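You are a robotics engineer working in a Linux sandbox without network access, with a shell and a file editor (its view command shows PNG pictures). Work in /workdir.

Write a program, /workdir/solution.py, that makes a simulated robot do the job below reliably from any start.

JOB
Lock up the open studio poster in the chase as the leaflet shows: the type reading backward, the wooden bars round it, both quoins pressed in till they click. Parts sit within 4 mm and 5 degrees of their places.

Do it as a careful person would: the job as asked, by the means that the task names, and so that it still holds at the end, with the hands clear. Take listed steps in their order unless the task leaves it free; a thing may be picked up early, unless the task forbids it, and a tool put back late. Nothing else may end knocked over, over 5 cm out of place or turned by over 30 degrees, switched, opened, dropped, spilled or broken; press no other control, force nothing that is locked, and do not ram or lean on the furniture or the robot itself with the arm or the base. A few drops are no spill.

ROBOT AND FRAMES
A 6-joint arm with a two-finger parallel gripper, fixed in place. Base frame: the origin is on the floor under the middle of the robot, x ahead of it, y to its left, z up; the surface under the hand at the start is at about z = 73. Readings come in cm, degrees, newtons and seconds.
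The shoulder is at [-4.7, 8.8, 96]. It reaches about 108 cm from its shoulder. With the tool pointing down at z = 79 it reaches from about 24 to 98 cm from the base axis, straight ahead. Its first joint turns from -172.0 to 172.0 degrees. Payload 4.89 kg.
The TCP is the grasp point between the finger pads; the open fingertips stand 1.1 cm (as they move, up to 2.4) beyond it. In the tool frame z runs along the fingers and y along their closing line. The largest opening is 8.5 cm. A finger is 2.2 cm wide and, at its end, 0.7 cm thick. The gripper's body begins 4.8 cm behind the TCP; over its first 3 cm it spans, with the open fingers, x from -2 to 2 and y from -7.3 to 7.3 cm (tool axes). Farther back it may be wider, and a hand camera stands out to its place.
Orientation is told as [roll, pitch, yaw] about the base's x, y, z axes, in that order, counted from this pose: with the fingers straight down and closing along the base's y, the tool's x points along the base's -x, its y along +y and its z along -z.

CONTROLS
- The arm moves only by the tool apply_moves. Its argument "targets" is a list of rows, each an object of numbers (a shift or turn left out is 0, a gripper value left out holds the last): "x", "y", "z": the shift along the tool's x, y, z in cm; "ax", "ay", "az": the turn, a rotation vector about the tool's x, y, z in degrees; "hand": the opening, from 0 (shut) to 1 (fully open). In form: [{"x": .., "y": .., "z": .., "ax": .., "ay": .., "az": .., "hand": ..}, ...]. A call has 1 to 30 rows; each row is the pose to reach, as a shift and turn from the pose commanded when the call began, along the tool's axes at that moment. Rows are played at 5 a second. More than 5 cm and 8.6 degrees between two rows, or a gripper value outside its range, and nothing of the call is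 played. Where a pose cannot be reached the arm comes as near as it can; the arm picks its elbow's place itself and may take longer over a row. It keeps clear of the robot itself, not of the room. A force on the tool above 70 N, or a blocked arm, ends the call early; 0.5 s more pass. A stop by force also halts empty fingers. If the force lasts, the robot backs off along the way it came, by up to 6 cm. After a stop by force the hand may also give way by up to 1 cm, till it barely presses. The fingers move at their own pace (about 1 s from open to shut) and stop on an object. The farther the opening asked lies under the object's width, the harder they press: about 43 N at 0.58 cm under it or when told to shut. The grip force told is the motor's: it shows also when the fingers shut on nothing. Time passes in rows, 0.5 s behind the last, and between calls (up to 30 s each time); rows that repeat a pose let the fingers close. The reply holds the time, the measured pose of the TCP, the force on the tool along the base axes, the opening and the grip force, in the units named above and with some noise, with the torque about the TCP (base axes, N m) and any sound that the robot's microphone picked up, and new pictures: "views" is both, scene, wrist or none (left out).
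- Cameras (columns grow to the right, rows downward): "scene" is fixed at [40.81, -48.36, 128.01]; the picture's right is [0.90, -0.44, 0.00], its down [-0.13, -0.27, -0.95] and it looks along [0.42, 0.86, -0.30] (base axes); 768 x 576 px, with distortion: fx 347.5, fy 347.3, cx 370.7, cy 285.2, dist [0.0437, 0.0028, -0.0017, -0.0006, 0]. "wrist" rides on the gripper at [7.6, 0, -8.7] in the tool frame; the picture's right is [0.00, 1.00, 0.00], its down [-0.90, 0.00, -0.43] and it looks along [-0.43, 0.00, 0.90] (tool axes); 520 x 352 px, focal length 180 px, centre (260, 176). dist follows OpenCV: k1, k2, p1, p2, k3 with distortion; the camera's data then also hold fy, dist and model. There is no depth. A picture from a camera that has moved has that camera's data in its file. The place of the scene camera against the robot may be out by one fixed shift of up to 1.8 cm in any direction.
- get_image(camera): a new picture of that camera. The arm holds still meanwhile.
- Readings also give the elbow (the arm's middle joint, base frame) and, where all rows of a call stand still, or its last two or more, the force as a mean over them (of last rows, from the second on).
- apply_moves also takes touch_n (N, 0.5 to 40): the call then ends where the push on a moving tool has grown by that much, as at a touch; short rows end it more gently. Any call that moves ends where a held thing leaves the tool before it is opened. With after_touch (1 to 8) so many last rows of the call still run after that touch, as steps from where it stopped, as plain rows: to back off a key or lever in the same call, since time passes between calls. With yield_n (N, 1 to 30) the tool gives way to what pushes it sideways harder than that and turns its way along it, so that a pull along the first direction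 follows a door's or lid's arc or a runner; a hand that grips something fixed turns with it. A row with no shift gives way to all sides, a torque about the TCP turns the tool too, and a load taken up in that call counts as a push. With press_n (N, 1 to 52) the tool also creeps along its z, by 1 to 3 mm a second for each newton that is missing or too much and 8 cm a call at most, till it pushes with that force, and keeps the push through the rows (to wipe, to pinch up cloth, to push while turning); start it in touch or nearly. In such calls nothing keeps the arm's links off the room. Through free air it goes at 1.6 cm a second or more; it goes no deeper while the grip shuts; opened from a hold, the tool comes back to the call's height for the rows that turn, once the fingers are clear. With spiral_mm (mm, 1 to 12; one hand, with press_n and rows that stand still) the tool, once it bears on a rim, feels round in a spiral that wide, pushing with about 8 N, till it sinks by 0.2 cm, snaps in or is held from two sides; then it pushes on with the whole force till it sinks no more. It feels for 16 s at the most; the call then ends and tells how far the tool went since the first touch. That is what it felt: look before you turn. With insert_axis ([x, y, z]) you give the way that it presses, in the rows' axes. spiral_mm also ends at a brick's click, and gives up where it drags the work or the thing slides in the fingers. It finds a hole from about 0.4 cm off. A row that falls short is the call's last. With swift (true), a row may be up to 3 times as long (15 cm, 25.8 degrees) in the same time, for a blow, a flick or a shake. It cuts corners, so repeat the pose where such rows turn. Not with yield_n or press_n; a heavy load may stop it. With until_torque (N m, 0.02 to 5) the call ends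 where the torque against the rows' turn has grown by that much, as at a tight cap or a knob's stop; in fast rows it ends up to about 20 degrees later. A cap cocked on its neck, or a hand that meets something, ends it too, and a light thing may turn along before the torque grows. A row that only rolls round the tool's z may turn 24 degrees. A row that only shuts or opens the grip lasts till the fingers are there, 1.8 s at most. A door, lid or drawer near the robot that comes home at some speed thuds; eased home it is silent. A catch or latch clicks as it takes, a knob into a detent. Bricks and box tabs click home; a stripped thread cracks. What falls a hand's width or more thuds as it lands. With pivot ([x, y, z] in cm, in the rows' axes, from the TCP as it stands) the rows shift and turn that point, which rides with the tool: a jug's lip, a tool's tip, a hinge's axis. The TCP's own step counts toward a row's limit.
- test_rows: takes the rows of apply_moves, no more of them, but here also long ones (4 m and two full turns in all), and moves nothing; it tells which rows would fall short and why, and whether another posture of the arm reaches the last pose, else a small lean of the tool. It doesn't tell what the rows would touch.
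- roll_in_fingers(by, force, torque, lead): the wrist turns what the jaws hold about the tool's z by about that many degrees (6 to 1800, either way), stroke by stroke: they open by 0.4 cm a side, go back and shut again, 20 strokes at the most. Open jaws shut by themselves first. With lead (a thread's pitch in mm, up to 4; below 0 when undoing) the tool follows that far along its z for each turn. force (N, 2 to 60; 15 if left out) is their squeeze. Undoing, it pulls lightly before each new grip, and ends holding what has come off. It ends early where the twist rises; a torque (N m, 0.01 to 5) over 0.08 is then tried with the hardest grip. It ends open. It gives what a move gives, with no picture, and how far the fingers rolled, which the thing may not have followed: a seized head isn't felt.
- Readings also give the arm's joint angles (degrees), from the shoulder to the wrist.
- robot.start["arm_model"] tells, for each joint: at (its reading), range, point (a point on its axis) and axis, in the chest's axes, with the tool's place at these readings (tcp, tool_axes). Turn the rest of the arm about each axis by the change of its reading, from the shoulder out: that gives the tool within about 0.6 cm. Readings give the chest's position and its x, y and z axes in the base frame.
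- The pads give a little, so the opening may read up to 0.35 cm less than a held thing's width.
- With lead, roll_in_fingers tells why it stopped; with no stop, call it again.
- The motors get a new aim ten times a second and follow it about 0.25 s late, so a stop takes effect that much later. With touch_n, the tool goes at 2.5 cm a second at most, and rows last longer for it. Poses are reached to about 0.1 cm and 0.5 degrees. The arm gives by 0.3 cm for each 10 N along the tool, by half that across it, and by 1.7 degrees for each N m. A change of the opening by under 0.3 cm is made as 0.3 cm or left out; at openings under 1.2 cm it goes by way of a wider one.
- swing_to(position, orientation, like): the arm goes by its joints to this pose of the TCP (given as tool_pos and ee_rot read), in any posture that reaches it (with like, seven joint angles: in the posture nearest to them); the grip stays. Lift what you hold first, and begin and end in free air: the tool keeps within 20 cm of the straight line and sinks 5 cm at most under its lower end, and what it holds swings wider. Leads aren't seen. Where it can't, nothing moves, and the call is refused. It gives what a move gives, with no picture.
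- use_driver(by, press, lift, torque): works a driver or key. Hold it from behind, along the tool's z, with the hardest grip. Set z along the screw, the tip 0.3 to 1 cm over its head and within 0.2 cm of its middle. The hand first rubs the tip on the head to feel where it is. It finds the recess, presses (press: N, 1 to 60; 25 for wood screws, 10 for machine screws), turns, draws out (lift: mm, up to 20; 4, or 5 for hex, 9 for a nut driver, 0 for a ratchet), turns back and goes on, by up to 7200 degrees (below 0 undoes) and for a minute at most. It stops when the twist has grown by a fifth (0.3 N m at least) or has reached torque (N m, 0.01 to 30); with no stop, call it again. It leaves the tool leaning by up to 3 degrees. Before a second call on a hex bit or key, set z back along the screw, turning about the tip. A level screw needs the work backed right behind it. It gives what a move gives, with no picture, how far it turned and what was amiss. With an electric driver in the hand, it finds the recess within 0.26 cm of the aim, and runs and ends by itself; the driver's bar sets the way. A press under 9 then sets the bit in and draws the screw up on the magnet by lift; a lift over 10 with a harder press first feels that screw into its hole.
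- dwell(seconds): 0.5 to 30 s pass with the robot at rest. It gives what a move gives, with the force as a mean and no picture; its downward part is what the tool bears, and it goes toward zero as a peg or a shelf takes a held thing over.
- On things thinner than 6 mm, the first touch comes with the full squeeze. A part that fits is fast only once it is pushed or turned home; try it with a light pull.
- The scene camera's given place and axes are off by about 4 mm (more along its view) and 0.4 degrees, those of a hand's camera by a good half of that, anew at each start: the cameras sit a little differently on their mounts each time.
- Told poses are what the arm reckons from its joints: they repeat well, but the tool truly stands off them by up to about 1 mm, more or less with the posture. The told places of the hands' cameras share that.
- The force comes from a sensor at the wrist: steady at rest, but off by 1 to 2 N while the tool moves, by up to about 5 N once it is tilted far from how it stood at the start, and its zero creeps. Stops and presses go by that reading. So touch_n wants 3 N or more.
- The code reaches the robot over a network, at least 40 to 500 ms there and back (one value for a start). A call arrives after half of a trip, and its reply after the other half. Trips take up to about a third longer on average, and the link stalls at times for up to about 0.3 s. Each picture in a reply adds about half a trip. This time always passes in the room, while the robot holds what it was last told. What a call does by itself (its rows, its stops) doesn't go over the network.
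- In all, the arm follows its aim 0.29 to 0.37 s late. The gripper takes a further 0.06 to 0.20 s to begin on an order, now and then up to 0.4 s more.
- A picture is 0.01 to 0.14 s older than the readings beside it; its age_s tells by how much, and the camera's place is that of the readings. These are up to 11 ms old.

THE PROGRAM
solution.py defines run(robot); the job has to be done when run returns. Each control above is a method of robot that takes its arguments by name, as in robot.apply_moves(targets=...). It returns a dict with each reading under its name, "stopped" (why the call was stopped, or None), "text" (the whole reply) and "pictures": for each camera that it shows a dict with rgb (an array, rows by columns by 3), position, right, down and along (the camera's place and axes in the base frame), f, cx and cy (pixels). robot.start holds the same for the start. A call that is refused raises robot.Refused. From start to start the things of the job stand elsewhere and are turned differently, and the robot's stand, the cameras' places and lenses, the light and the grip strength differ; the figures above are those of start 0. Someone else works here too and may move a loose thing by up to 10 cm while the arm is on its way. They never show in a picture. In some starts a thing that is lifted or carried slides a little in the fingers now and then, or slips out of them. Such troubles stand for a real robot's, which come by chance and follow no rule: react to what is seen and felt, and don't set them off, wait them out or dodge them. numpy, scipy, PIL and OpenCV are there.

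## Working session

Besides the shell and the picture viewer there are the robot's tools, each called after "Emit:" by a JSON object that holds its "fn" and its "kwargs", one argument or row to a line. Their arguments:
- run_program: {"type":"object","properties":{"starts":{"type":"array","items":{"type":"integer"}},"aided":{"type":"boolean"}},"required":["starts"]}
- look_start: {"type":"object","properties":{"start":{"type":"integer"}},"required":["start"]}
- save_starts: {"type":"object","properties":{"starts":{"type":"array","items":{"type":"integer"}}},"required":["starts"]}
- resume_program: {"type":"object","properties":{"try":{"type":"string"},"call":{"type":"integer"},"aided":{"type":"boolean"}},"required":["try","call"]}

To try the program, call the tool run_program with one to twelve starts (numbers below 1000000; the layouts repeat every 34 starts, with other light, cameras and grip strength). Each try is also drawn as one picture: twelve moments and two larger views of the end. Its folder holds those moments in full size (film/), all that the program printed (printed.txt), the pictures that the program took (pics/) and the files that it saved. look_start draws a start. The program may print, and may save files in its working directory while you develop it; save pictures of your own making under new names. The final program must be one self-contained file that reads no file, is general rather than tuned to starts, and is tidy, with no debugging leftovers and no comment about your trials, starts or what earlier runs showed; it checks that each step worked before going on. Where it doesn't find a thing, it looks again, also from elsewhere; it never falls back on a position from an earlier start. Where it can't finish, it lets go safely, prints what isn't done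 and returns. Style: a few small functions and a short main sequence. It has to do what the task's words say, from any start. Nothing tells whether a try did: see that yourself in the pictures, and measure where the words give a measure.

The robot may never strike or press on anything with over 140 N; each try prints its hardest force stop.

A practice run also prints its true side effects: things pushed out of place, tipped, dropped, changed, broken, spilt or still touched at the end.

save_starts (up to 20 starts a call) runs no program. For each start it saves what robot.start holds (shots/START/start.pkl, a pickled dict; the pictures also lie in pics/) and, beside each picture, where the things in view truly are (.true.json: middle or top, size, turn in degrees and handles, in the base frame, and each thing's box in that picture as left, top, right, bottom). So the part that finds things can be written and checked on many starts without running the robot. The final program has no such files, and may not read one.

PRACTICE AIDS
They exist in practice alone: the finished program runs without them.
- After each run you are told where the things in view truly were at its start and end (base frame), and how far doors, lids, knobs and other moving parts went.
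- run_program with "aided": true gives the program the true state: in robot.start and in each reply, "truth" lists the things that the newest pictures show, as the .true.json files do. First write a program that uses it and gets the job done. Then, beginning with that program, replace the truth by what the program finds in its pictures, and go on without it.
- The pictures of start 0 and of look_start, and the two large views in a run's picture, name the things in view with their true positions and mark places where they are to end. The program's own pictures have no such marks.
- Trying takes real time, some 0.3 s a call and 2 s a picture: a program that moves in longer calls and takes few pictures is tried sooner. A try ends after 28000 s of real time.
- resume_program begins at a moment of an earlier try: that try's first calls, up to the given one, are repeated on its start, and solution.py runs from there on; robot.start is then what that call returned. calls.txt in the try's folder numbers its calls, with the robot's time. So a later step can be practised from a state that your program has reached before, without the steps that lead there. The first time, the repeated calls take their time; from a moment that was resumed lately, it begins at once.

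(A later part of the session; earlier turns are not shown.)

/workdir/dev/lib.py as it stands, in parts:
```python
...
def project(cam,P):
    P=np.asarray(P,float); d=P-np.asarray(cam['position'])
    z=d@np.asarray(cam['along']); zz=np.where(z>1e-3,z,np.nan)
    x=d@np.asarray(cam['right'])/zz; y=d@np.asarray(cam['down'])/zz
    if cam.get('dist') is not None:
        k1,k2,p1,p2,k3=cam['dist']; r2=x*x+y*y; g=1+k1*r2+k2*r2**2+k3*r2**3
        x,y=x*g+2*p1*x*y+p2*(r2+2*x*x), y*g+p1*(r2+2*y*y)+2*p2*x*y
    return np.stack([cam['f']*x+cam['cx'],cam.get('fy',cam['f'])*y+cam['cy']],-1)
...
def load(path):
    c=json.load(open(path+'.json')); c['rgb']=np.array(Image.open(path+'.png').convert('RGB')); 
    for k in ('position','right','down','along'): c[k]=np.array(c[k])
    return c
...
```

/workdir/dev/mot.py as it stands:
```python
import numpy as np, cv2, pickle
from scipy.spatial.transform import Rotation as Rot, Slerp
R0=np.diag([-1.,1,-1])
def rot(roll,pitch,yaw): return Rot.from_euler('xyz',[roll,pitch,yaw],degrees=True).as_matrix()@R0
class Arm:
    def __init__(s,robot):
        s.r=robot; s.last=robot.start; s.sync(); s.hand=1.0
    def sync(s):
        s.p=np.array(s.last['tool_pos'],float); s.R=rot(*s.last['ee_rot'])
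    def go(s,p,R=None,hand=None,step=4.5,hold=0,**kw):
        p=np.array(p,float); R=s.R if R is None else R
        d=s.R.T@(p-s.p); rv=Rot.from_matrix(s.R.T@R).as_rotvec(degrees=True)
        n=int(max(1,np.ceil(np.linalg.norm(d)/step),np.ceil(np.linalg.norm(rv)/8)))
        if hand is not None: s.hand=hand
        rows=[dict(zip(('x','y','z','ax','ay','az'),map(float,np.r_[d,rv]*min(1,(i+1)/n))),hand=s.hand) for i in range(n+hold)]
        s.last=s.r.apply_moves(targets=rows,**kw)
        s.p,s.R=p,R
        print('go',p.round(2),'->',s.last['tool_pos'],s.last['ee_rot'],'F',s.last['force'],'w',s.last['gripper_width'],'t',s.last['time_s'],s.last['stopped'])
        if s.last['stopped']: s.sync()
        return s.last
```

```bash
cd /workdir; python3 -c "
import json,numpy as np
for s in range(20):
    t=json.load(open(f'shots/{s}/pics/000_scene.true.json'))['things']
    r=sorted([(round(float(np.hypot(x['centre'][0]-6,x['centre'][1])),1),x['name'][:8]) for x in t])
    print(s,r[0],r[-4:])
"
cat dev/mot.py > solution.py; cat >> solution.py <<'EOF'
def run(robot):
    a=Arm(robot)
    c=np.array([57,36.]); u=np.array([1,1])/2**.5; r=np.array([1,-1])/2**.5
    a.go([*c,100],rot(0,0,45))
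    B=np.array([73,51.5])
    def leaf(k,z,pitch,gap=3.0):
        p=B+k*r+u*((z-73.3)*13/23.5-gap)
        a.go([*p,z],rot(0,pitch,45),hold=3,views='wrist',step=2.5)
    a.go([*(B-8*u),90],rot(0,-35,45))
    leaf(10,82.5,-35); leaf(9,81,-30); leaf(-10,82.5,-35)
    leaf(-15,91,-55);leaf(-5,91,-55);leaf(5,91,-55);leaf(15,91,-55)
    leaf(15,98,-55);leaf(5,98,-55);leaf(-5,98,-55)
    a.go([*c,95],rot(0,0,45))
    q=np.array([73.3,45.3])
    for yaw,pitch in((45,0),(0,0),(-45,0),(90,0),(0,-25),(90,-25),(-45,-25)):
        f=np.array([np.cos(np.radians(yaw)),np.sin(np.radians(yaw))])
        a.go([*(q+f*(2 if pitch==0 else 0)),79],rot(0,pitch,yaw),hold=3,views='wrist')
    a.go([*c,85],rot(0,0,45))
    # tip height against opening, on the chase's bed
    for h in (1,.8,.6,.4,.2,0.1,0):
        a.go([*c,77.5],hand=h,hold=6)
        a.go([*c,73],step=0.25,touch_n=4)
        print('TOUCH',h,a.last['gripper_width'],a.last['tool_pos'],robot.dwell(seconds=0.5)['text'].replace('\n','; ')[:150])
        a.go([*c,78])
    print(a.last['text'])
    a.go([*c,85])
    e=c-16*r
    a.go([*e,80],hold=3)
    a.go([*e,74],step=0.25,touch_n=4)
    print(a.last['text'])
    a.go([*e,85])
    print(robot.test_rows(targets=[dict(x=-50,y=0,z=0)]))
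EOF
```

```text
0 (46.2, 'letter e') [(80.2, 'letter o'), (81.6, 'star typ'), (83.8, 'side sti'), (88.6, 'letter n')]
1 (51.5, 'letter e') [(84.3, 'letter o'), (88.0, 'star typ'), (100.2, 'letter o'), (101.3, 'letter u')]
2 (45.7, 'letter i') [(79.6, 'letter e'), (79.9, 'side sti'), (87.9, 'letter o'), (91.3, 'star typ')]
3 (51.0, 'letter e') [(82.0, 'star typ'), (82.3, 'letter s'), (86.6, 'letter p'), (92.0, 'letter o')]
4 (56.9, 'letter i') [(88.7, 'letter o'), (91.6, 'letter n'), (93.2, 'letter e'), (98.9, 'letter d')]
5 (51.2, 'letter u') [(82.8, 'letter t'), (85.4, 'side sti'), (87.1, 'letter p'), (87.2, 'letter n')]
6 (52.4, 'thin reg') [(83.6, 'letter u'), (83.8, 'letter t'), (93.2, 'letter o'), (93.4, 'letter s')]
7 (50.5, 'letter e') [(83.2, 'thin reg'), (84.7, 'letter u'), (87.4, 'letter s'), (89.6, 'star typ')]
8 (56.2, 'letter e') [(89.4, 'star typ'), (95.4, 'star typ'), (95.8, 'letter o'), (98.0, 'letter n')]
9 (54.5, 'letter u') [(87.5, 'long fur'), (89.2, 'side sti'), (94.1, 'star typ'), (100.8, 'letter p')]
10 (48.7, 'letter e') [(82.9, 'star typ'), (83.2, 'letter t'), (91.1, 'letter p'), (95.9, 'letter s')]
11 (53.7, 'letter e') [(84.4, 'long fur'), (93.0, 'letter n'), (94.5, 'letter t'), (103.8, 'letter s')]
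12 (47.6, 'letter s') [(83.6, 'letter n'), (84.2, 'long fur'), (90.5, 'letter p'), (91.9, 'thin reg')]
13 (46.8, 'letter u') [(84.5, 'side sti'), (86.2, 'letter e'), (90.6, 'letter p'), (92.9, 'letter d')]
14 (53.9, 'letter i') [(85.9, 'letter n'), (87.9, 'letter p'), (90.5, 'letter o'), (90.7, 'letter d')]
15 (54.1, 'star typ') [(87.6, 'letter e'), (88.9, 'letter s'), (92.7, 'letter p'), (100.0, 'letter u')]
16 (43.4, 'letter e') [(78.6, 'long fur'), (79.4, 'side sti'), (89.5, 'letter s'), (96.5, 'letter p')]
17 (55.4, 'letter o') [(85.6, 'long fur'), (88.6, 'side sti'), (90.3, 'letter n'), (96.9, 'letter o')]
18 (44.6, 'letter e') [(81.5, 'long fur'), (82.1, 'long fur'), (88.2, 'letter i'), (89.3, 'star typ')]
19 (49.0, 'letter t') [(84.1, 'star typ'), (84.9, 'star typ'), (85.5, 'long fur'), (91.8, 'letter d')]
```

Emit:
{"fn": "run_program", "kwargs": {
  "starts": [0]
}}

```text
start 0: the program ran to its end; ended at 118 s after 54 calls; force stops 0; side effects: none; picture: runs/004_start0/film.png
truly, at the start (base frame, cm): long furniture bar middle [64.2, 7.0, 73.8], turned 127.0 degrees; star type block middle [34.6, 39.1, 74.2], turned -41.0 degrees; letter o type block middle [36.3, 59.8, 74.2], turned -94.0 degrees; letter p type block middle [60.4, 52.7, 74.2], turned 162.0 degrees; letter e type block middle [46.6, 22.1, 74.2], turned -69.0 degrees; letter n type block middle [32.4, 84.6, 74.2], turned 41.0 degrees; star type block middle [38.7, 74.8, 74.2], turned -29.0 degrees; thin reglet middle [75.4, 23.3, 73.8], turned -143.0 degrees; letter s type block middle [49.1, 57.5, 74.2], turned 32.0 degrees; letter t type block middle [33.4, 51.3, 74.2], turned 110.0 degrees; letter u type block middle [20.5, 59.9, 74.2], turned -88.0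 degrees; letter d type block middle [32.5, 69.9, 74.2], turned 32.0 degrees; letter i type block middle [51.1, 16.7, 74.2], turned 84.0 degrees; letter o type block middle [50.2, 66.9, 74.2], turned -154.0 degrees; long furniture bar middle [82.8, 20.8, 73.8], turned 47.0 degrees; side stick middle [87.8, 18.1, 73.8], turned 40.0 degrees
truly, at the end (base frame, cm): long furniture bar middle [64.2, 7.0, 73.8], turned 127.0 degrees; star type block middle [34.6, 39.1, 74.2], turned -41.0 degrees; letter o type block middle [36.3, 59.8, 74.2], turned -94.0 degrees; letter p type block middle [60.4, 52.7, 74.2], turned 162.0 degrees; letter e type block middle [46.6, 22.1, 74.2], turned -69.0 degrees; letter n type block middle [32.4, 84.6, 74.2], turned 41.0 degrees; star type block middle [38.7, 74.8, 74.2], turned -29.0 degrees; thin reglet middle [75.4, 23.3, 73.8], turned -143.0 degrees; letter s type block middle [49.1, 57.5, 74.2], turned 32.0 degrees; letter t type block middle [33.4, 51.3, 74.2], turned 110.0 degrees; letter u type block middle [20.5, 59.9, 74.2], turned -88.0 degrees; letter d type block middle [32.5, 69.9, 74.2], turned 32.0 degrees; letter i type block middle [51.1, 16.7, 74.2], turned 84.0 degrees; letter o type block middle [50.2, 66.9, 74.2], turned -154.0 degrees; long furniture bar middle [82.8, 20.8, 73.8], turned 47.0 degrees; side stick middle [87.8, 18.1, 73.8], turned 40.0 degrees
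.5] -> [56.96, 36.01, 77.49] [0.1, 0.1, 45.0] F [0.0, 0.3, 1.0] w 0.0 t 104.1 None
go [57. 36. 73.] -> [56.97, 36.03, 76.09] [0.1, 0.1, 45.0] F [-0.5, 0.1, 1.7] w 0.0 t 106.4 stopped in row 9: the force on the tool changed by as much as was asked; the commanded pose now lies on the row's line, as far along as the tool got
TOUCH 0 0.0 [56.97, 36.03, 76.09] time_s: 107.6; tool_pos: [56.96, 36.02, 76.09]; ee_rot: [0.1, 0.1, 45.0]; force: [-0.7, 0.1, 1.3]; mean force: [-0.58, 0.17, 1.38]; wrist_torque: [-0.
go [57. 36. 78.] -> [57.03, 35.98, 77.98] [0.1, 0.1, 45.0] F [-0.4, 0.3, 0.3] w 0.0 t 108.6 None
time_s: 108.6
tool_pos: [57.03, 35.98, 77.98]
ee_rot: [0.1, 0.1, 45.0]
force: [-0.4, 0.3, 0.3]
wrist_torque: [-0.04, -0.06, -0.02]
gripper_width: 0.0
grasp_force: 34.7
joint angles: [22.8, 34.9, 0.0, 102.1, 136.9, 89.9, -22.2]
elbow: [28.09, 10.01, 130.9]
joints allow a turn about the tool's z of: [190.0, -150.0]
chest position: [0.02, -0.0, 95.99]
chest axes: [[1.0, 0.0, 0.0], [0.0, 1.0, 0.0], [0.0, 0.0, 1.0]]
go [57. 36. 85.] -> [57.01, 35.99, 84.96] [0.1, 0.1, 45.0] F [-0.8, 0.8, -0.5] w 0.0 t 109.8 None
go [45.69 47.31 80.  ] -> [45.68, 47.28, 79.95] [0.1, 0.1, 45.0] F [0.1, 0.0, 0.5] w 0.0 t 112.0 None
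go [45.69 47.31 74.  ] -> [45.69, 47.29, 75.5] [0.1, 0.1, 45.0] F [0.3, 0.7, 0.9] w 0.0 t 116.7 stopped in row 20: the force on the tool changed by as much as was asked; the commanded pose now lies on the row's line, as far along as the tool got
time_s: 116.7
tool_pos: [45.69, 47.29, 75.5]
ee_rot: [0.1, 0.1, 45.0]
force: [0.3, 0.7, 0.9]
wrist_torque: [-0.08, -0.01, -0.01]
gripper_width: 0.0
grasp_force: 34.7
joint angles: [37.4, 36.8, 0.0, 103.9, 140.6, 89.9, -7.6]
elbow: [25.79, 16.0, 129.99]
joints allow a turn about the tool's z of: [180.0, -160.0]
chest position: [0.02, -0.0, 95.99]
chest axes: [[1.0, 0.0, 0.0], [0.0, 1.0, 0.0], [0.0, 0.0, 1.0]]
stopped in row 20: the force on the tool changed by as much as was asked; the commanded pose now lies on the row's line, as far along as the tool got
go [45.69 47.31 85.  ] -> [45.7, 47.31, 84.96] [0.1, 0.0, 45.0] F [-0.2, 0.2, -0.3] w 0.0 t 118.2 None
{'stopped': None, 'text': 'would fall short: row 1 (row 1: joint 3 at its end (1 is at the shoulder); short by 20.0 cm and 0.0 degrees; no clear posture reaches the last pose from here)', 'would fall short': 'row 1 (row 1: joint 3 at its end (1 is at the shoulder); short by 20.0 cm and 0.0 degrees; no clear posture reaches the last pose from here)', 'pictures': {}}
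```

```bash
cd /workdir; grep TOUCH runs/004_start0/printed.txt | cut -c1-170; grep -n "stopped" runs/004_start0/printed.txt | cut -c1-100|head; ls runs/004_start0/pics/*wrist.png | xargs -n1 basename | tr '\n' ' '; python3 - <<'EOF'
import sys,glob; sys.path.insert(0,'dev')
from lib import *
fs=sorted(glob.glob('runs/004_start0/pics/*wrist.png'))[1:]
B=np.array([73,51.5,73.35]); u=np.array([1,1,0])/2**.5; r=np.array([1,-1,0])/2**.5; up=u*13+np.array([0,0,23.5]); up/=np.linalg.norm(up)
def rect(cam,k0,k1,s0,s1,res=0.02):
    K,S=np.meshgrid(np.arange(k0,k1,res),np.arange(s1,s0,-res))
    p=np.nan_to_num(project(cam,B+K[...,None]*r+S[...,None]*up),nan=-9).astype(np.float32)
    return cv2.remap(cam['rgb'],p[...,0],p[...,1],cv2.INTER_CUBIC)
C=[load(f[:-4]) for f in fs]
a=rect(C[1],3.5,16,0,10,.0167); b=rect(C[2],-16.5,-4,0,10,.0167)
Image.fromarray(np.hstack([a,b])).save('dev/m1.png')
Image.fromarray(np.hstack([rect(C[5],0,10.5,9,18.5,.0167),rect(C[6],10,21,9,18.5,.0167)])).save('dev/m2.png')
EOF
```

```text
TOUCH 1 8.51 [57.0, 35.94, 74.77] time_s: 66.7; tool_pos: [57.0, 35.94, 74.77]; ee_rot: [0.0, 0.1, 45.0]; force: [-0.6, 0.4, 1.6]; mean force: [-0.56, 0.32, 1.76]; wrist_
TOUCH 0.8 6.83 [56.98, 36.04, 75.34] time_s: 74.0; tool_pos: [56.99, 36.04, 75.35]; ee_rot: [0.0, 0.1, 45.0]; force: [-0.4, 0.7, 1.6]; mean force: [-0.41, 0.51, 1.73]; wr
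TOUCH 0.6 5.12 [57.06, 35.99, 75.73] time_s: 80.9; tool_pos: [57.06, 35.99, 75.73]; ee_rot: [0.1, 0.1, 45.0]; force: [-0.9, 0.5, 1.9]; mean force: [-0.74, 0.43, 2.09]; wr
TOUCH 0.4 3.43 [56.94, 36.02, 76.0] time_s: 87.6; tool_pos: [56.94, 36.02, 76.0]; ee_rot: [0.1, 0.1, 45.0]; force: [-0.3, -0.1, 1.0]; mean force: [-0.28, -0.18, 1.14]; wr
TOUCH 0.2 1.72 [57.04, 35.93, 76.12] time_s: 94.2; tool_pos: [57.03, 35.93, 76.12]; ee_rot: [0.1, 0.1, 45.0]; force: [-0.1, 0.5, 1.1]; mean force: [-0.13, 0.62, 1.11]; wr
TOUCH 0.1 0.89 [56.98, 36.03, 76.1] time_s: 100.8; tool_pos: [56.98, 36.03, 76.11]; ee_rot: [0.1, 0.1, 45.0]; force: [-1.0, 0.8, 1.2]; mean force: [-0.65, 0.7, 1.34]; wri
TOUCH 0 0.0 [56.97, 36.03, 76.09] time_s: 107.6; tool_pos: [56.96, 36.02, 76.09]; ee_rot: [0.1, 0.1, 45.0]; force: [-0.7, 0.1, 1.3]; mean force: [-0.58, 0.17, 1.38]; wris
23:go [57. 36. 73.] -> [57.0, 35.94, 74.77] [0.0, 0.1, 45.0] F [-0.5, 0.3, 1.7] w 8.51 t 65.5 stoppe
27:go [57. 36. 73.] -> [56.98, 36.04, 75.34] [0.0, 0.1, 45.0] F [-0.3, 0.3, 1.8] w 6.83 t 72.8 stopp
31:go [57. 36. 73.] -> [57.06, 35.99, 75.73] [0.0, 0.1, 45.0] F [-0.6, 0.3, 2.1] w 5.12 t 79.7 stopp
35:go [57. 36. 73.] -> [56.94, 36.02, 76.0] [0.0, 0.1, 45.0] F [-0.6, -0.3, 1.4] w 3.43 t 86.5 stopp
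39:go [57. 36. 73.] -> [57.04, 35.93, 76.12] [0.1, 0.1, 45.0] F [-0.2, 0.6, 1.0] w 1.72 t 93.1 stopp
43:go [57. 36. 73.] -> [56.98, 36.03, 76.1] [0.1, 0.1, 45.0] F [-0.8, 0.8, 1.3] w 0.89 t 99.7 stoppe
47:go [57. 36. 73.] -> [56.97, 36.03, 76.09] [0.1, 0.1, 45.0] F [-0.5, 0.1, 1.7] w 0.0 t 106.4 stopp
64:go [45.69 47.31 74.  ] -> [45.69, 47.29, 75.5] [0.1, 0.1, 45.0] F [0.3, 0.7, 0.9] w 0.0 t 116.7 s
77:stopped in row 20: the force on the tool changed by as much as was asked; the commanded pose now 
79:{'stopped': None, 'text': 'would fall short: row 1 (row 1: joint 3 at its end (1 is at the should
000_wrist.png 003_wrist.png 005_wrist.png 006_wrist.png 007_wrist.png 009_wrist.png 010_wrist.png 011_wrist.png 013_wrist.png 014_wrist.png 015_wrist.png 018_wrist.png 020_wrist.png 021_wrist.png 023_wrist.png 024_wrist.png 026_wrist.png 027_wrist.png 
```

View /workdir/dev/m1.png

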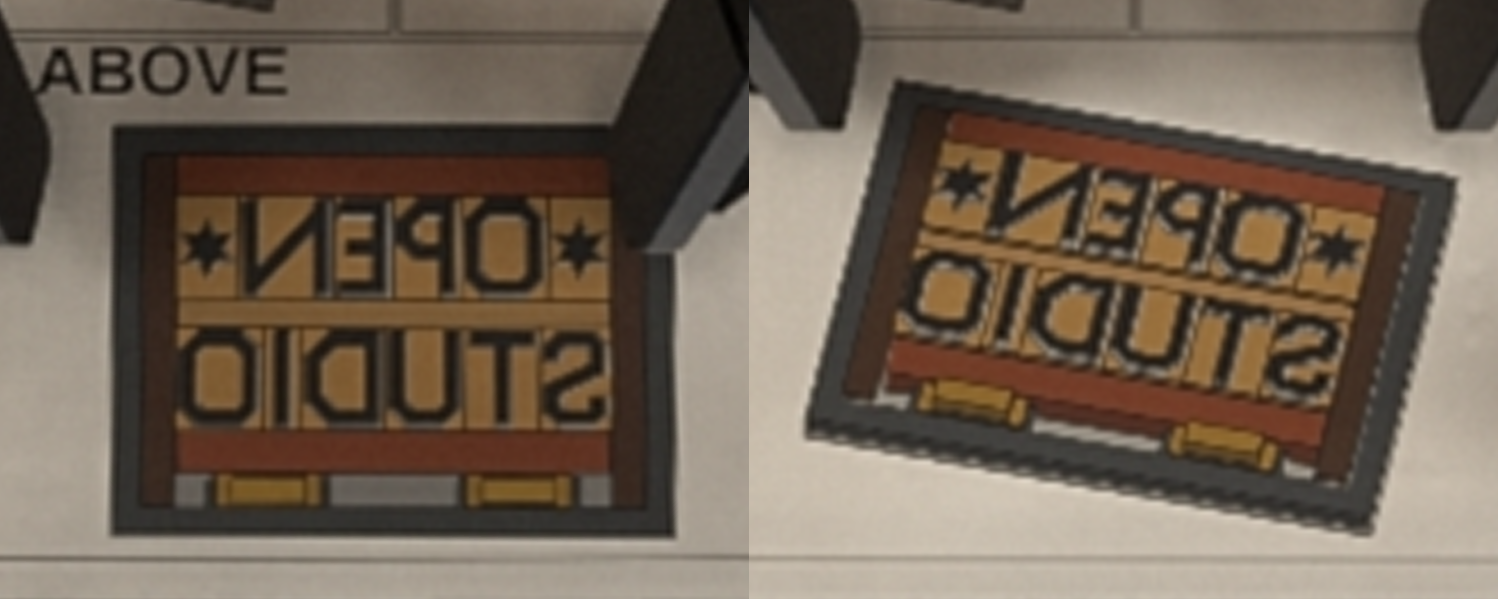

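View /workdir/dev/m2.png

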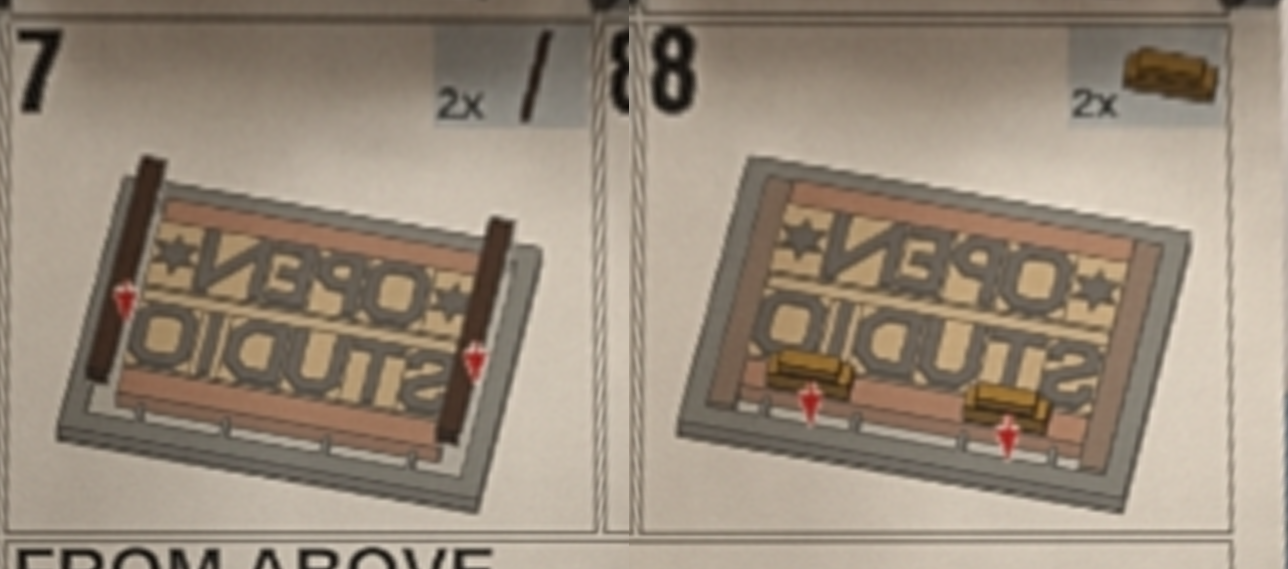

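```bash
cd /workdir; python3 - <<'EOF'
import sys,glob; sys.path.insert(0,'dev')
from lib import *
fs=sorted(glob.glob('runs/004_start0/pics/*wrist.png'))[11:]
ims=[]
for f in fs:
    c=load(f[:-4]); p=project(c,[73.3,45.3,73.8]); 
    x,y=int(p[0]),int(p[1]); im=Image.fromarray(c['rgb']).crop((x-50,y-50,x+50,y+50)).rotate(180).resize((400,400),Image.BICUBIC)
    ims.append(np.array(im)); print(f,x,y,c['position'])
ims.append(ims[0]*0)
Image.fromarray(np.vstack([np.hstack(ims[:4]),np.hstack(ims[4:8])])).save('dev/m1.png')
EOF
```

```text
runs/004_start0/pics/018_wrist.png 258 165 [69.31 41.4  87.64]
runs/004_start0/pics/020_wrist.png 259 166 [67.66 45.33 87.67]
runs/004_start0/pics/021_wrist.png 260 166 [69.27 49.28 87.62]
runs/004_start0/pics/023_wrist.png 259 163 [73.25 39.75 87.66]
runs/004_start0/pics/024_wrist.png 259 166 [62.69 45.35 83.62]
runs/004_start0/pics/026_wrist.png 258 164 [73.18 34.84 83.65]
runs/004_start0/pics/027_wrist.png 260 165 [65.75 52.78 83.57]
```

View /workdir/dev/m1.png

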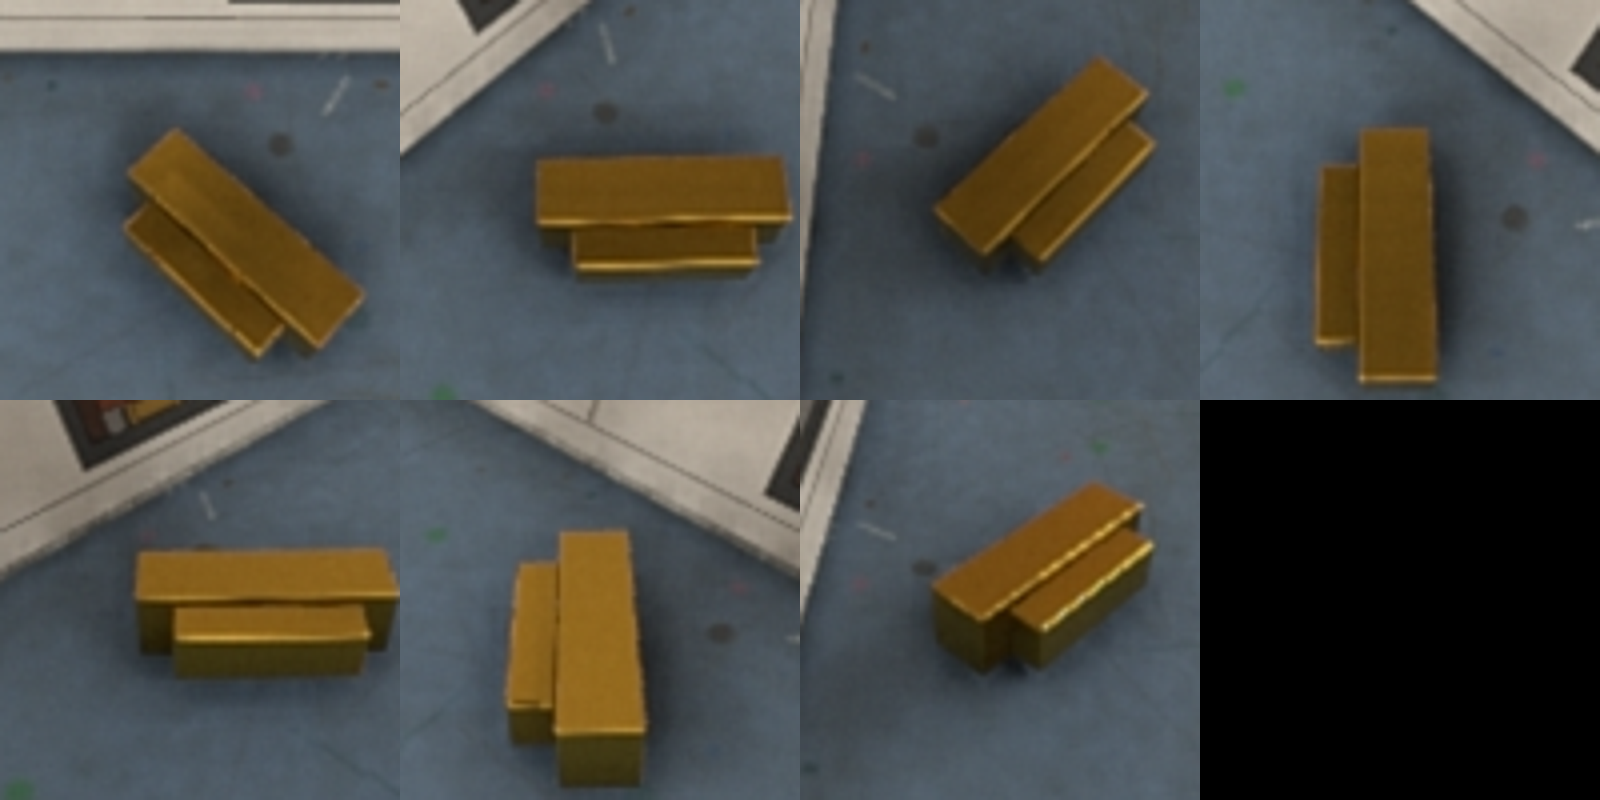

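```bash
cd /workdir; cat dev/mot.py > solution.py; cat >> solution.py <<'EOF'
def run(robot):
    a=Arm(robot)
    c=np.array([57,36.]); u=np.array([1,1])/2**.5; r=np.array([1,-1])/2**.5
    a.go([*c,95],rot(0,0,45))
    def view(p,z,yaw,pitch=0,ahead=0):
        f=np.array([np.cos(np.radians(yaw)),np.sin(np.radians(yaw))])
        R=rot(0,pitch,yaw)
        if Rot.from_matrix(a.R.T@R).magnitude()>2.2: a.go(a.p,rot(0,0,45))
        a.go([*(p+ahead*f),z],R,hold=3,views='wrist')
    for yaw in (-100,-45,0,45,90,135,190): view(c,86,yaw,ahead=3)
    view(c-4*r-6*u,78,190,-25,0); view(c-4*r-6*u,78,135,-25,0)
    view(c+4*r-6*u,78,-100,-25,0); view(c+4*r-6*u,78,-45,-25,0)
    view(c+8*r+6*u,78,0,-25); view(c-8*r+6*u,78,90,-25)
    view(c+4*r-7*u,77.5,45,0,5)
    a.go([*c,85],rot(0,0,45))
    for t in robot.start['truth']:
        if 'block' in t['name']:
            p=np.array(t['centre'][:2]); y=(t['yaw']+45)%180-45
            a.go([*p,84],rot(0,0,45))
            view(p,78,y,0,6)
            view(p,78,y+90 if y<45 else y-90,0,6)
            a.go([*p,84],rot(0,0,45))
EOF
```

```text
(no output)
```

Emit:
{"fn": "run_program", "kwargs": {
  "starts": [0],
  "aided": true
}}

```text
start 0: the program ran to its end; ended at 168 s after 65 calls; force stops 0; side effects: none; picture: runs/005_start0/film.png
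truly, at the start (base frame, cm): long furniture bar middle [64.2, 7.0, 73.8], turned 127.0 degrees; star type block middle [34.6, 39.1, 74.2], turned -41.0 degrees; letter o type block middle [36.3, 59.8, 74.2], turned -94.0 degrees; letter p type block middle [60.4, 52.7, 74.2], turned 162.0 degrees; letter e type block middle [46.6, 22.1, 74.2], turned -69.0 degrees; letter n type block middle [32.4, 84.6, 74.2], turned 41.0 degrees; star type block middle [38.7, 74.8, 74.2], turned -29.0 degrees; thin reglet middle [75.4, 23.3, 73.8], turned -143.0 degrees; letter s type block middle [49.1, 57.5, 74.2], turned 32.0 degrees; letter t type block middle [33.4, 51.3, 74.2], turned 110.0 degrees; letter u type block middle [20.5, 59.9, 74.2], turned -88.0 degrees; letter d type block middle [32.5, 69.9, 74.2], turned 32.0 degrees; letter i type block middle [51.1, 16.7, 74.2], turned 84.0 degrees; letter o type block middle [50.2, 66.9, 74.2], turned -154.0 degrees; long furniture bar middle [82.8, 20.8, 73.8], turned 47.0 degrees; side stick middle [87.8, 18.1, 73.8], turned 40.0 degrees
truly, at the end (base frame, cm): long furniture bar middle [64.2, 7.0, 73.8], turned 127.0 degrees; star type block middle [34.6, 39.1, 74.2], turned -41.0 degrees; letter o type block middle [36.3, 59.8, 74.2], turned -94.0 degrees; letter e type block middle [46.6, 22.1, 74.2], turned -69.0 degrees; letter n type block middle [32.4, 84.6, 74.2], turned 41.0 degrees; star type block middle [38.7, 74.8, 74.2], turned -29.0 degrees; thin reglet middle [69.2, 22.6, 73.8], turned -142.0 degrees; letter t type block middle [33.4, 51.3, 74.2], turned 110.0 degrees; letter u type block middle [20.5, 59.9, 74.2], turned -88.0 degrees; letter d type block middle [32.5, 69.9, 74.2], turned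 32.0 degrees; letter i type block middle [51.1, 16.7, 74.2], turned 84.0 degrees; long furniture bar middle [82.8, 20.8, 73.8], turned 47.0 degrees; side stick middle [87.8, 18.1, 73.8], turned 40.0 degrees; side stick middle [91.1, 5.8, 73.8], turned -114.0 degrees; spring quoin middle [72.9, 43.9, 73.8], turned -89.0 degrees; spring quoin middle [81.3, -4.9, 73.8], turned 105.0 degrees
 8.51 t 105.2 None
go [49.1 57.5 84. ] -> [57.23, 30.58, 88.89] [0.3, 2.4, 110.4] F [0.2, 0.5, 0.4] w 8.51 t 107.0 None
go [54.19 60.68 78.  ] -> [56.53, 36.34, 82.7] [-0.4, 2.4, 97.3] F [-0.8, 0.1, 1.4] w 8.51 t 108.8 None
go [45.92 62.59 78.  ] -> [51.31, 29.67, 82.89] [2.3, 0.2, -172.8] F [0.2, 1.0, 0.5] w 8.51 t 112.7 None
go [49.1 57.5 84. ] -> [57.18, 30.6, 88.9] [0.4, 2.2, 110.1] F [-1.3, 0.6, -0.1] w 8.51 t 115.6 None
go [33.4 51.3 84. ] -> [56.27, 13.73, 89.56] [0.3, 2.1, 110.2] F [-0.8, 0.5, 0.3] w 8.51 t 117.2 None
go [31.35 56.94 78.  ] -> [50.4, 14.03, 83.47] [2.1, 0.8, 175.2] F [0.0, 0.9, -0.1] w 8.51 t 120.5 None
go [39.04 53.35 78.  ] -> [56.86, 19.51, 83.33] [-0.7, 2.3, 85.3] F [-1.0, 0.0, 0.3] w 8.51 t 124.4 None
go [33.4 51.3 84. ] -> [56.22, 13.73, 89.54] [0.3, 2.1, 110.3] F [-0.4, 0.5, 0.1] w 8.51 t 126.1 None
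go [20.5 59.9 84. ] -> [43.03, 5.7, 89.73] [0.0, 2.1, 110.4] F [-0.1, 0.5, -0.2] w 8.51 t 127.7 None
go [20.29 65.9  78.  ] -> [37.6, 7.79, 83.63] [1.8, 1.3, 157.4] F [0.1, 1.2, 0.5] w 8.51 t 130.3 None
go [26.5  60.11 78.  ] -> [45.41, 10.94, 83.6] [-1.5, 1.9, 67.1] F [-0.9, -0.1, -0.3] w 8.51 t 134.2 None
go [20.5 59.9 84. ] -> [43.02, 5.66, 89.73] [0.2, 2.5, 110.4] F [-0.5, 0.9, -0.1] w 8.51 t 136.3 None
go [32.5 69.9 84. ] -> [38.96, 20.67, 89.12] [0.3, 2.5, 110.3] F [-0.4, 0.2, 0.3] w 8.51 t 138.0 None
go [37.59 73.08 78.  ] -> [38.31, 26.42, 82.84] [-0.2, 2.3, 97.3] F [-0.7, 0.3, 0.6] w 8.51 t 139.8 None
go [29.32 74.99 78.  ] -> [33.13, 19.73, 83.07] [2.2, 0.2, -172.9] F [0.3, 0.5, 0.2] w 8.51 t 143.7 None
go [32.5 69.9 84. ] -> [39.02, 20.75, 89.1] [0.3, 2.3, 110.1] F [-0.1, -0.2, -0.5] w 8.51 t 146.6 None
go [51.1 16.7 84. ] -> [95.06, 15.35, 89.87] [0.3, 2.3, 110.2] F [0.4, 1.4, -0.4] w 8.51 t 150.2 None
go [51.73 22.67 78.  ] -> [89.99, 18.21, 83.74] [1.5, 1.6, 149.3] F [0.0, 0.2, 0.6] w 8.51 t 152.6 None
go [57.07 16.07 78.  ] -> [95.83, 19.67, 83.67] [-1.1, 2.2, 84.1] F [-0.7, -0.2, 0.2] w 8.51 t 155.3 None
go [51.1 16.7 84. ] -> [95.12, 13.93, 89.91] [1.1, 2.1, 135.2] F [-1.1, 1.1, -0.3] w 8.51 t 157.6 None
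go [50.2 66.9 84. ] -> [44.89, 12.97, 89.24] [1.0, 2.3, 135.1] F [-0.6, 1.0, 0.1] w 8.51 t 160.9 None
go [55.59 69.53 78.  ] -> [42.4, 18.06, 83.01] [0.2, 2.2, 116.1] F [-0.2, -0.3, 0.1] w 8.51 t 162.9 None
go [47.57 72.29 78.  ] -> [40.53, 12.77, 83.19] [2.2, 1.0, 175.9] F [-0.5, 0.8, -0.3] w 8.51 t 165.6 None
go [50.2 66.9 84. ] -> [46.45, 12.63, 89.32] [0.0, 2.4, 105.2] F [-0.6, 0.7, -0.3] w 8.51 t 168.3 None
```

```bash
cd /workdir; cut -c1-200 runs/005_start0/printed.txt | sed -n 1,36p
```

```text
go [57. 36. 95.] -> [57.03, 35.96, 95.03] [0.0, -0.1, 45.0] F [-0.4, 1.1, 0.6] w 8.51 t 2.6 None
go [57. 36. 95.] -> [57.01, 35.98, 95.03] [0.1, -0.1, 44.9] F [-0.3, 1.1, 0.2] w 8.51 t 3.6 None
go [56.48 33.05 86.  ] -> [56.47, 33.03, 86.04] [0.0, -0.1, -100.0] F [-0.5, 0.1, 0.6] w 8.51 t 8.8 None
go [59.12 33.88 86.  ] -> [59.1, 33.84, 86.02] [0.0, -0.2, -45.1] F [-0.2, 0.3, 0.4] w 8.51 t 11.8 None
go [60. 36. 86.] -> [60.02, 35.92, 86.02] [0.0, 0.1, -0.2] F [-0.5, 0.4, 0.6] w 8.51 t 14.4 None
go [59.12 38.12 86.  ] -> [59.11, 38.07, 86.03] [-0.1, 0.1, 44.8] F [-0.1, -0.3, 0.6] w 8.51 t 17.1 None
go [57. 39. 86.] -> [57.0, 39.0, 86.02] [0.1, 0.0, 90.1] F [0.4, 0.0, 0.2] w 8.51 t 19.9 None
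go [54.88 38.12 86.  ] -> [54.86, 38.08, 86.01] [0.0, 0.1, 134.9] F [-0.7, 0.7, 0.2] w 8.51 t 22.6 None
go [54.05 35.48 86.  ] -> [54.07, 35.44, 85.99] [-0.1, 0.2, -170.2] F [-0.3, 0.9, 0.4] w 8.51 t 25.4 None
go [49.93 34.59 78.  ] -> [49.89, 34.52, 78.05] [0.0, -24.9, -170.1] F [-2.0, -0.6, 0.9] w 8.51 t 27.7 None
go [49.93 34.59 78.  ] -> [49.89, 34.52, 78.05] [0.1, -24.8, 134.9] F [-1.2, -0.4, 2.6] w 8.51 t 30.7 None
go [55.59 28.93 78.  ] -> [52.62, 31.98, 77.98] [0.9, -25.0, -165.0] F [-1.8, 0.9, 0.5] w 8.51 t 33.4 None
go [55.59 28.93 78.  ] -> [52.55, 32.13, 78.0] [1.3, -24.6, -164.7] F [-2.4, -0.1, 0.1] w 8.51 t 34.5 None
go [66.9  34.59 78.  ] -> [52.52, 32.07, 78.01] [1.7, -25.0, -164.8] F [-2.4, 0.5, 0.4] w 8.51 t 35.6 None
go [55.59 45.9  78.  ] -> [52.65, 32.12, 77.99] [2.5, -24.9, -164.6] F [-1.6, -0.1, -0.2] w 8.51 t 36.7 None
go [58.41 31.76 77.5 ] -> [65.38, 38.86, 77.4] [1.5, 1.6, 151.6] F [-1.0, 0.0, 0.5] w 8.51 t 39.6 None
go [57. 36. 85.] -> [61.63, 36.49, 84.92] [1.3, 1.6, 151.6] F [-0.4, 0.6, 0.2] w 8.51 t 40.9 None
go [34.6 39.1 84. ] -> [65.07, 14.12, 84.78] [1.4, 1.5, 151.6] F [-0.4, 0.7, 0.2] w 8.51 t 42.9 None
go [39.13 35.16 78.  ] -> [67.66, 19.43, 78.6] [-1.5, 1.5, 65.5] F [-0.2, 0.0, 0.3] w 8.51 t 46.5 None
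go [38.54 43.63 78.  ] -> [59.69, 16.46, 78.6] [1.3, 1.2, 155.7] F [0.5, 1.0, 0.0] w 8.51 t 50.4 None
go [34.6 39.1 84. ] -> [65.07, 14.16, 84.78] [1.2, 1.3, 151.7] F [-1.1, 0.5, 0.2] w 8.51 t 51.7 None
go [36.3 59.8 84. ] -> [44.74, 9.87, 84.61] [1.1, 1.5, 151.7] F [-0.2, 0.2, 0.2] w 8.51 t 53.6 None
go [36.72 65.79 78.  ] -> [42.19, 9.36, 81.9] [1.9, 0.9, 170.1] F [-0.2, 0.5, 0.9] w 8.51 t 55.0 None
go [42.29 59.38 78.  ] -> [49.03, 14.2, 81.85] [-0.9, 2.1, 80.3] F [-0.5, -0.1, 0.1] w 8.51 t 58.9 None
go [36.3 59.8 84. ] -> [47.99, 8.47, 87.99] [0.6, 1.8, 129.0] F [0.3, 0.1, 0.1] w 8.51 t 61.2 None
go [60.4 52.7 84. ] -> [57.47, 31.8, 87.22] [0.9, 2.0, 129.0] F [-0.3, 0.4, 0.3] w 8.51 t 63.4 None
go [66.11 50.85 78.  ] -> [60.0, 36.95, 81.06] [-1.2, 1.5, 66.2] F [0.2, -0.6, 1.2] w 8.51 t 66.4 None
go [62.25 58.41 78.  ] -> [52.07, 33.93, 81.11] [1.5, 1.3, 156.1] F [-0.1, 1.4, -0.2] w 8.51 t 70.3 None
go [60.4 52.7 84. ] -> [57.52, 31.67, 87.26] [0.8, 2.1, 129.0] F [-0.5, 0.4, -0.1] w 8.51 t 72.0 None
go [46.6 22.1 84. ] -> [86.53, 14.87, 88.14] [0.9, 2.0, 129.0] F [-0.6, 0.2, -0.2] w 8.51 t 74.5 None
go [44.45 27.7  78.  ] -> [82.4, 13.65, 83.85] [2.3, 0.7, 176.3] F [0.1, 0.2, 0.3] w 8.51 t 76.7 None
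go [52.2  24.25 78.  ] -> [88.77, 19.27, 83.69] [-0.6, 2.3, 86.4] F [0.0, 0.4, 0.6] w 8.51 t 80.6 None
go [46.6 22.1 84. ] -> [88.31, 13.5, 89.89] [0.0, 2.3, 110.3] F [-0.9, 0.8, -0.1] w 8.51 t 82.3 None
go [32.4 84.6 84. ] -> [25.6, 26.69, 88.71] [-0.1, 2.4, 110.2] F [-0.8, 0.4, 0.3] w 8.51 t 86.1 None
go [36.93 88.54 78.  ] -> [23.97, 32.26, 82.49] [0.1, 2.4, 106.4] F [0.7, -0.1, 0.4] w 8.51 t 88.0 None
go [28.46 89.13 78.  ] -> [19.94, 24.88, 82.74] [2.3, 0.0, -163.7] F [-0.1, 1.3, 0.7] w 8.51 t 91.9 None
```

```bash
cd /workdir; python3 - <<'EOF'
import sys,glob; sys.path.insert(0,'dev')
from lib import *
fs=sorted(glob.glob('runs/005_start0/pics/*wrist.png'))[1:]
print([f[-13:-10] for f in fs[:14]])
u=np.array([1,1,0])/2**.5; r=np.array([1,-1,0])/2**.5; c0=np.array([57,36,74.])
def crop(f,P,s=60,Z=4):
    c=load(f[:-4]); p=project(c,P); x,y=int(p[0]),int(p[1])
    im=Image.fromarray(c['rgb']).crop((x-s,y-s,x+s,y+s)).rotate(180).resize((2*s*Z,2*s*Z),Image.BICUBIC)
    return (255*(np.array(im)/255.)**.6).astype(np.uint8)
ims=[crop(fs[7],c0-8*u-4*r),crop(fs[8],c0-8*u-4*r),crop(fs[7],c0-8*u-12*r),crop('runs/003_start0/pics/011_wrist.png',c0-8*u+4*r),crop('runs/003_start0/pics/018_wrist.png',c0+8*u+11*r),crop('runs/003_start0/pics/004_wrist.png',c0-8*u+11*r)]
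Image.fromarray(np.vstack([np.hstack(ims[:3]),np.hstack(ims[3:])])).save('dev/m1.png')
EOF
```

```text
['003', '005', '006', '008', '009', '011', '012', '014', '015', '017', '018', '019', '020', '022']
```

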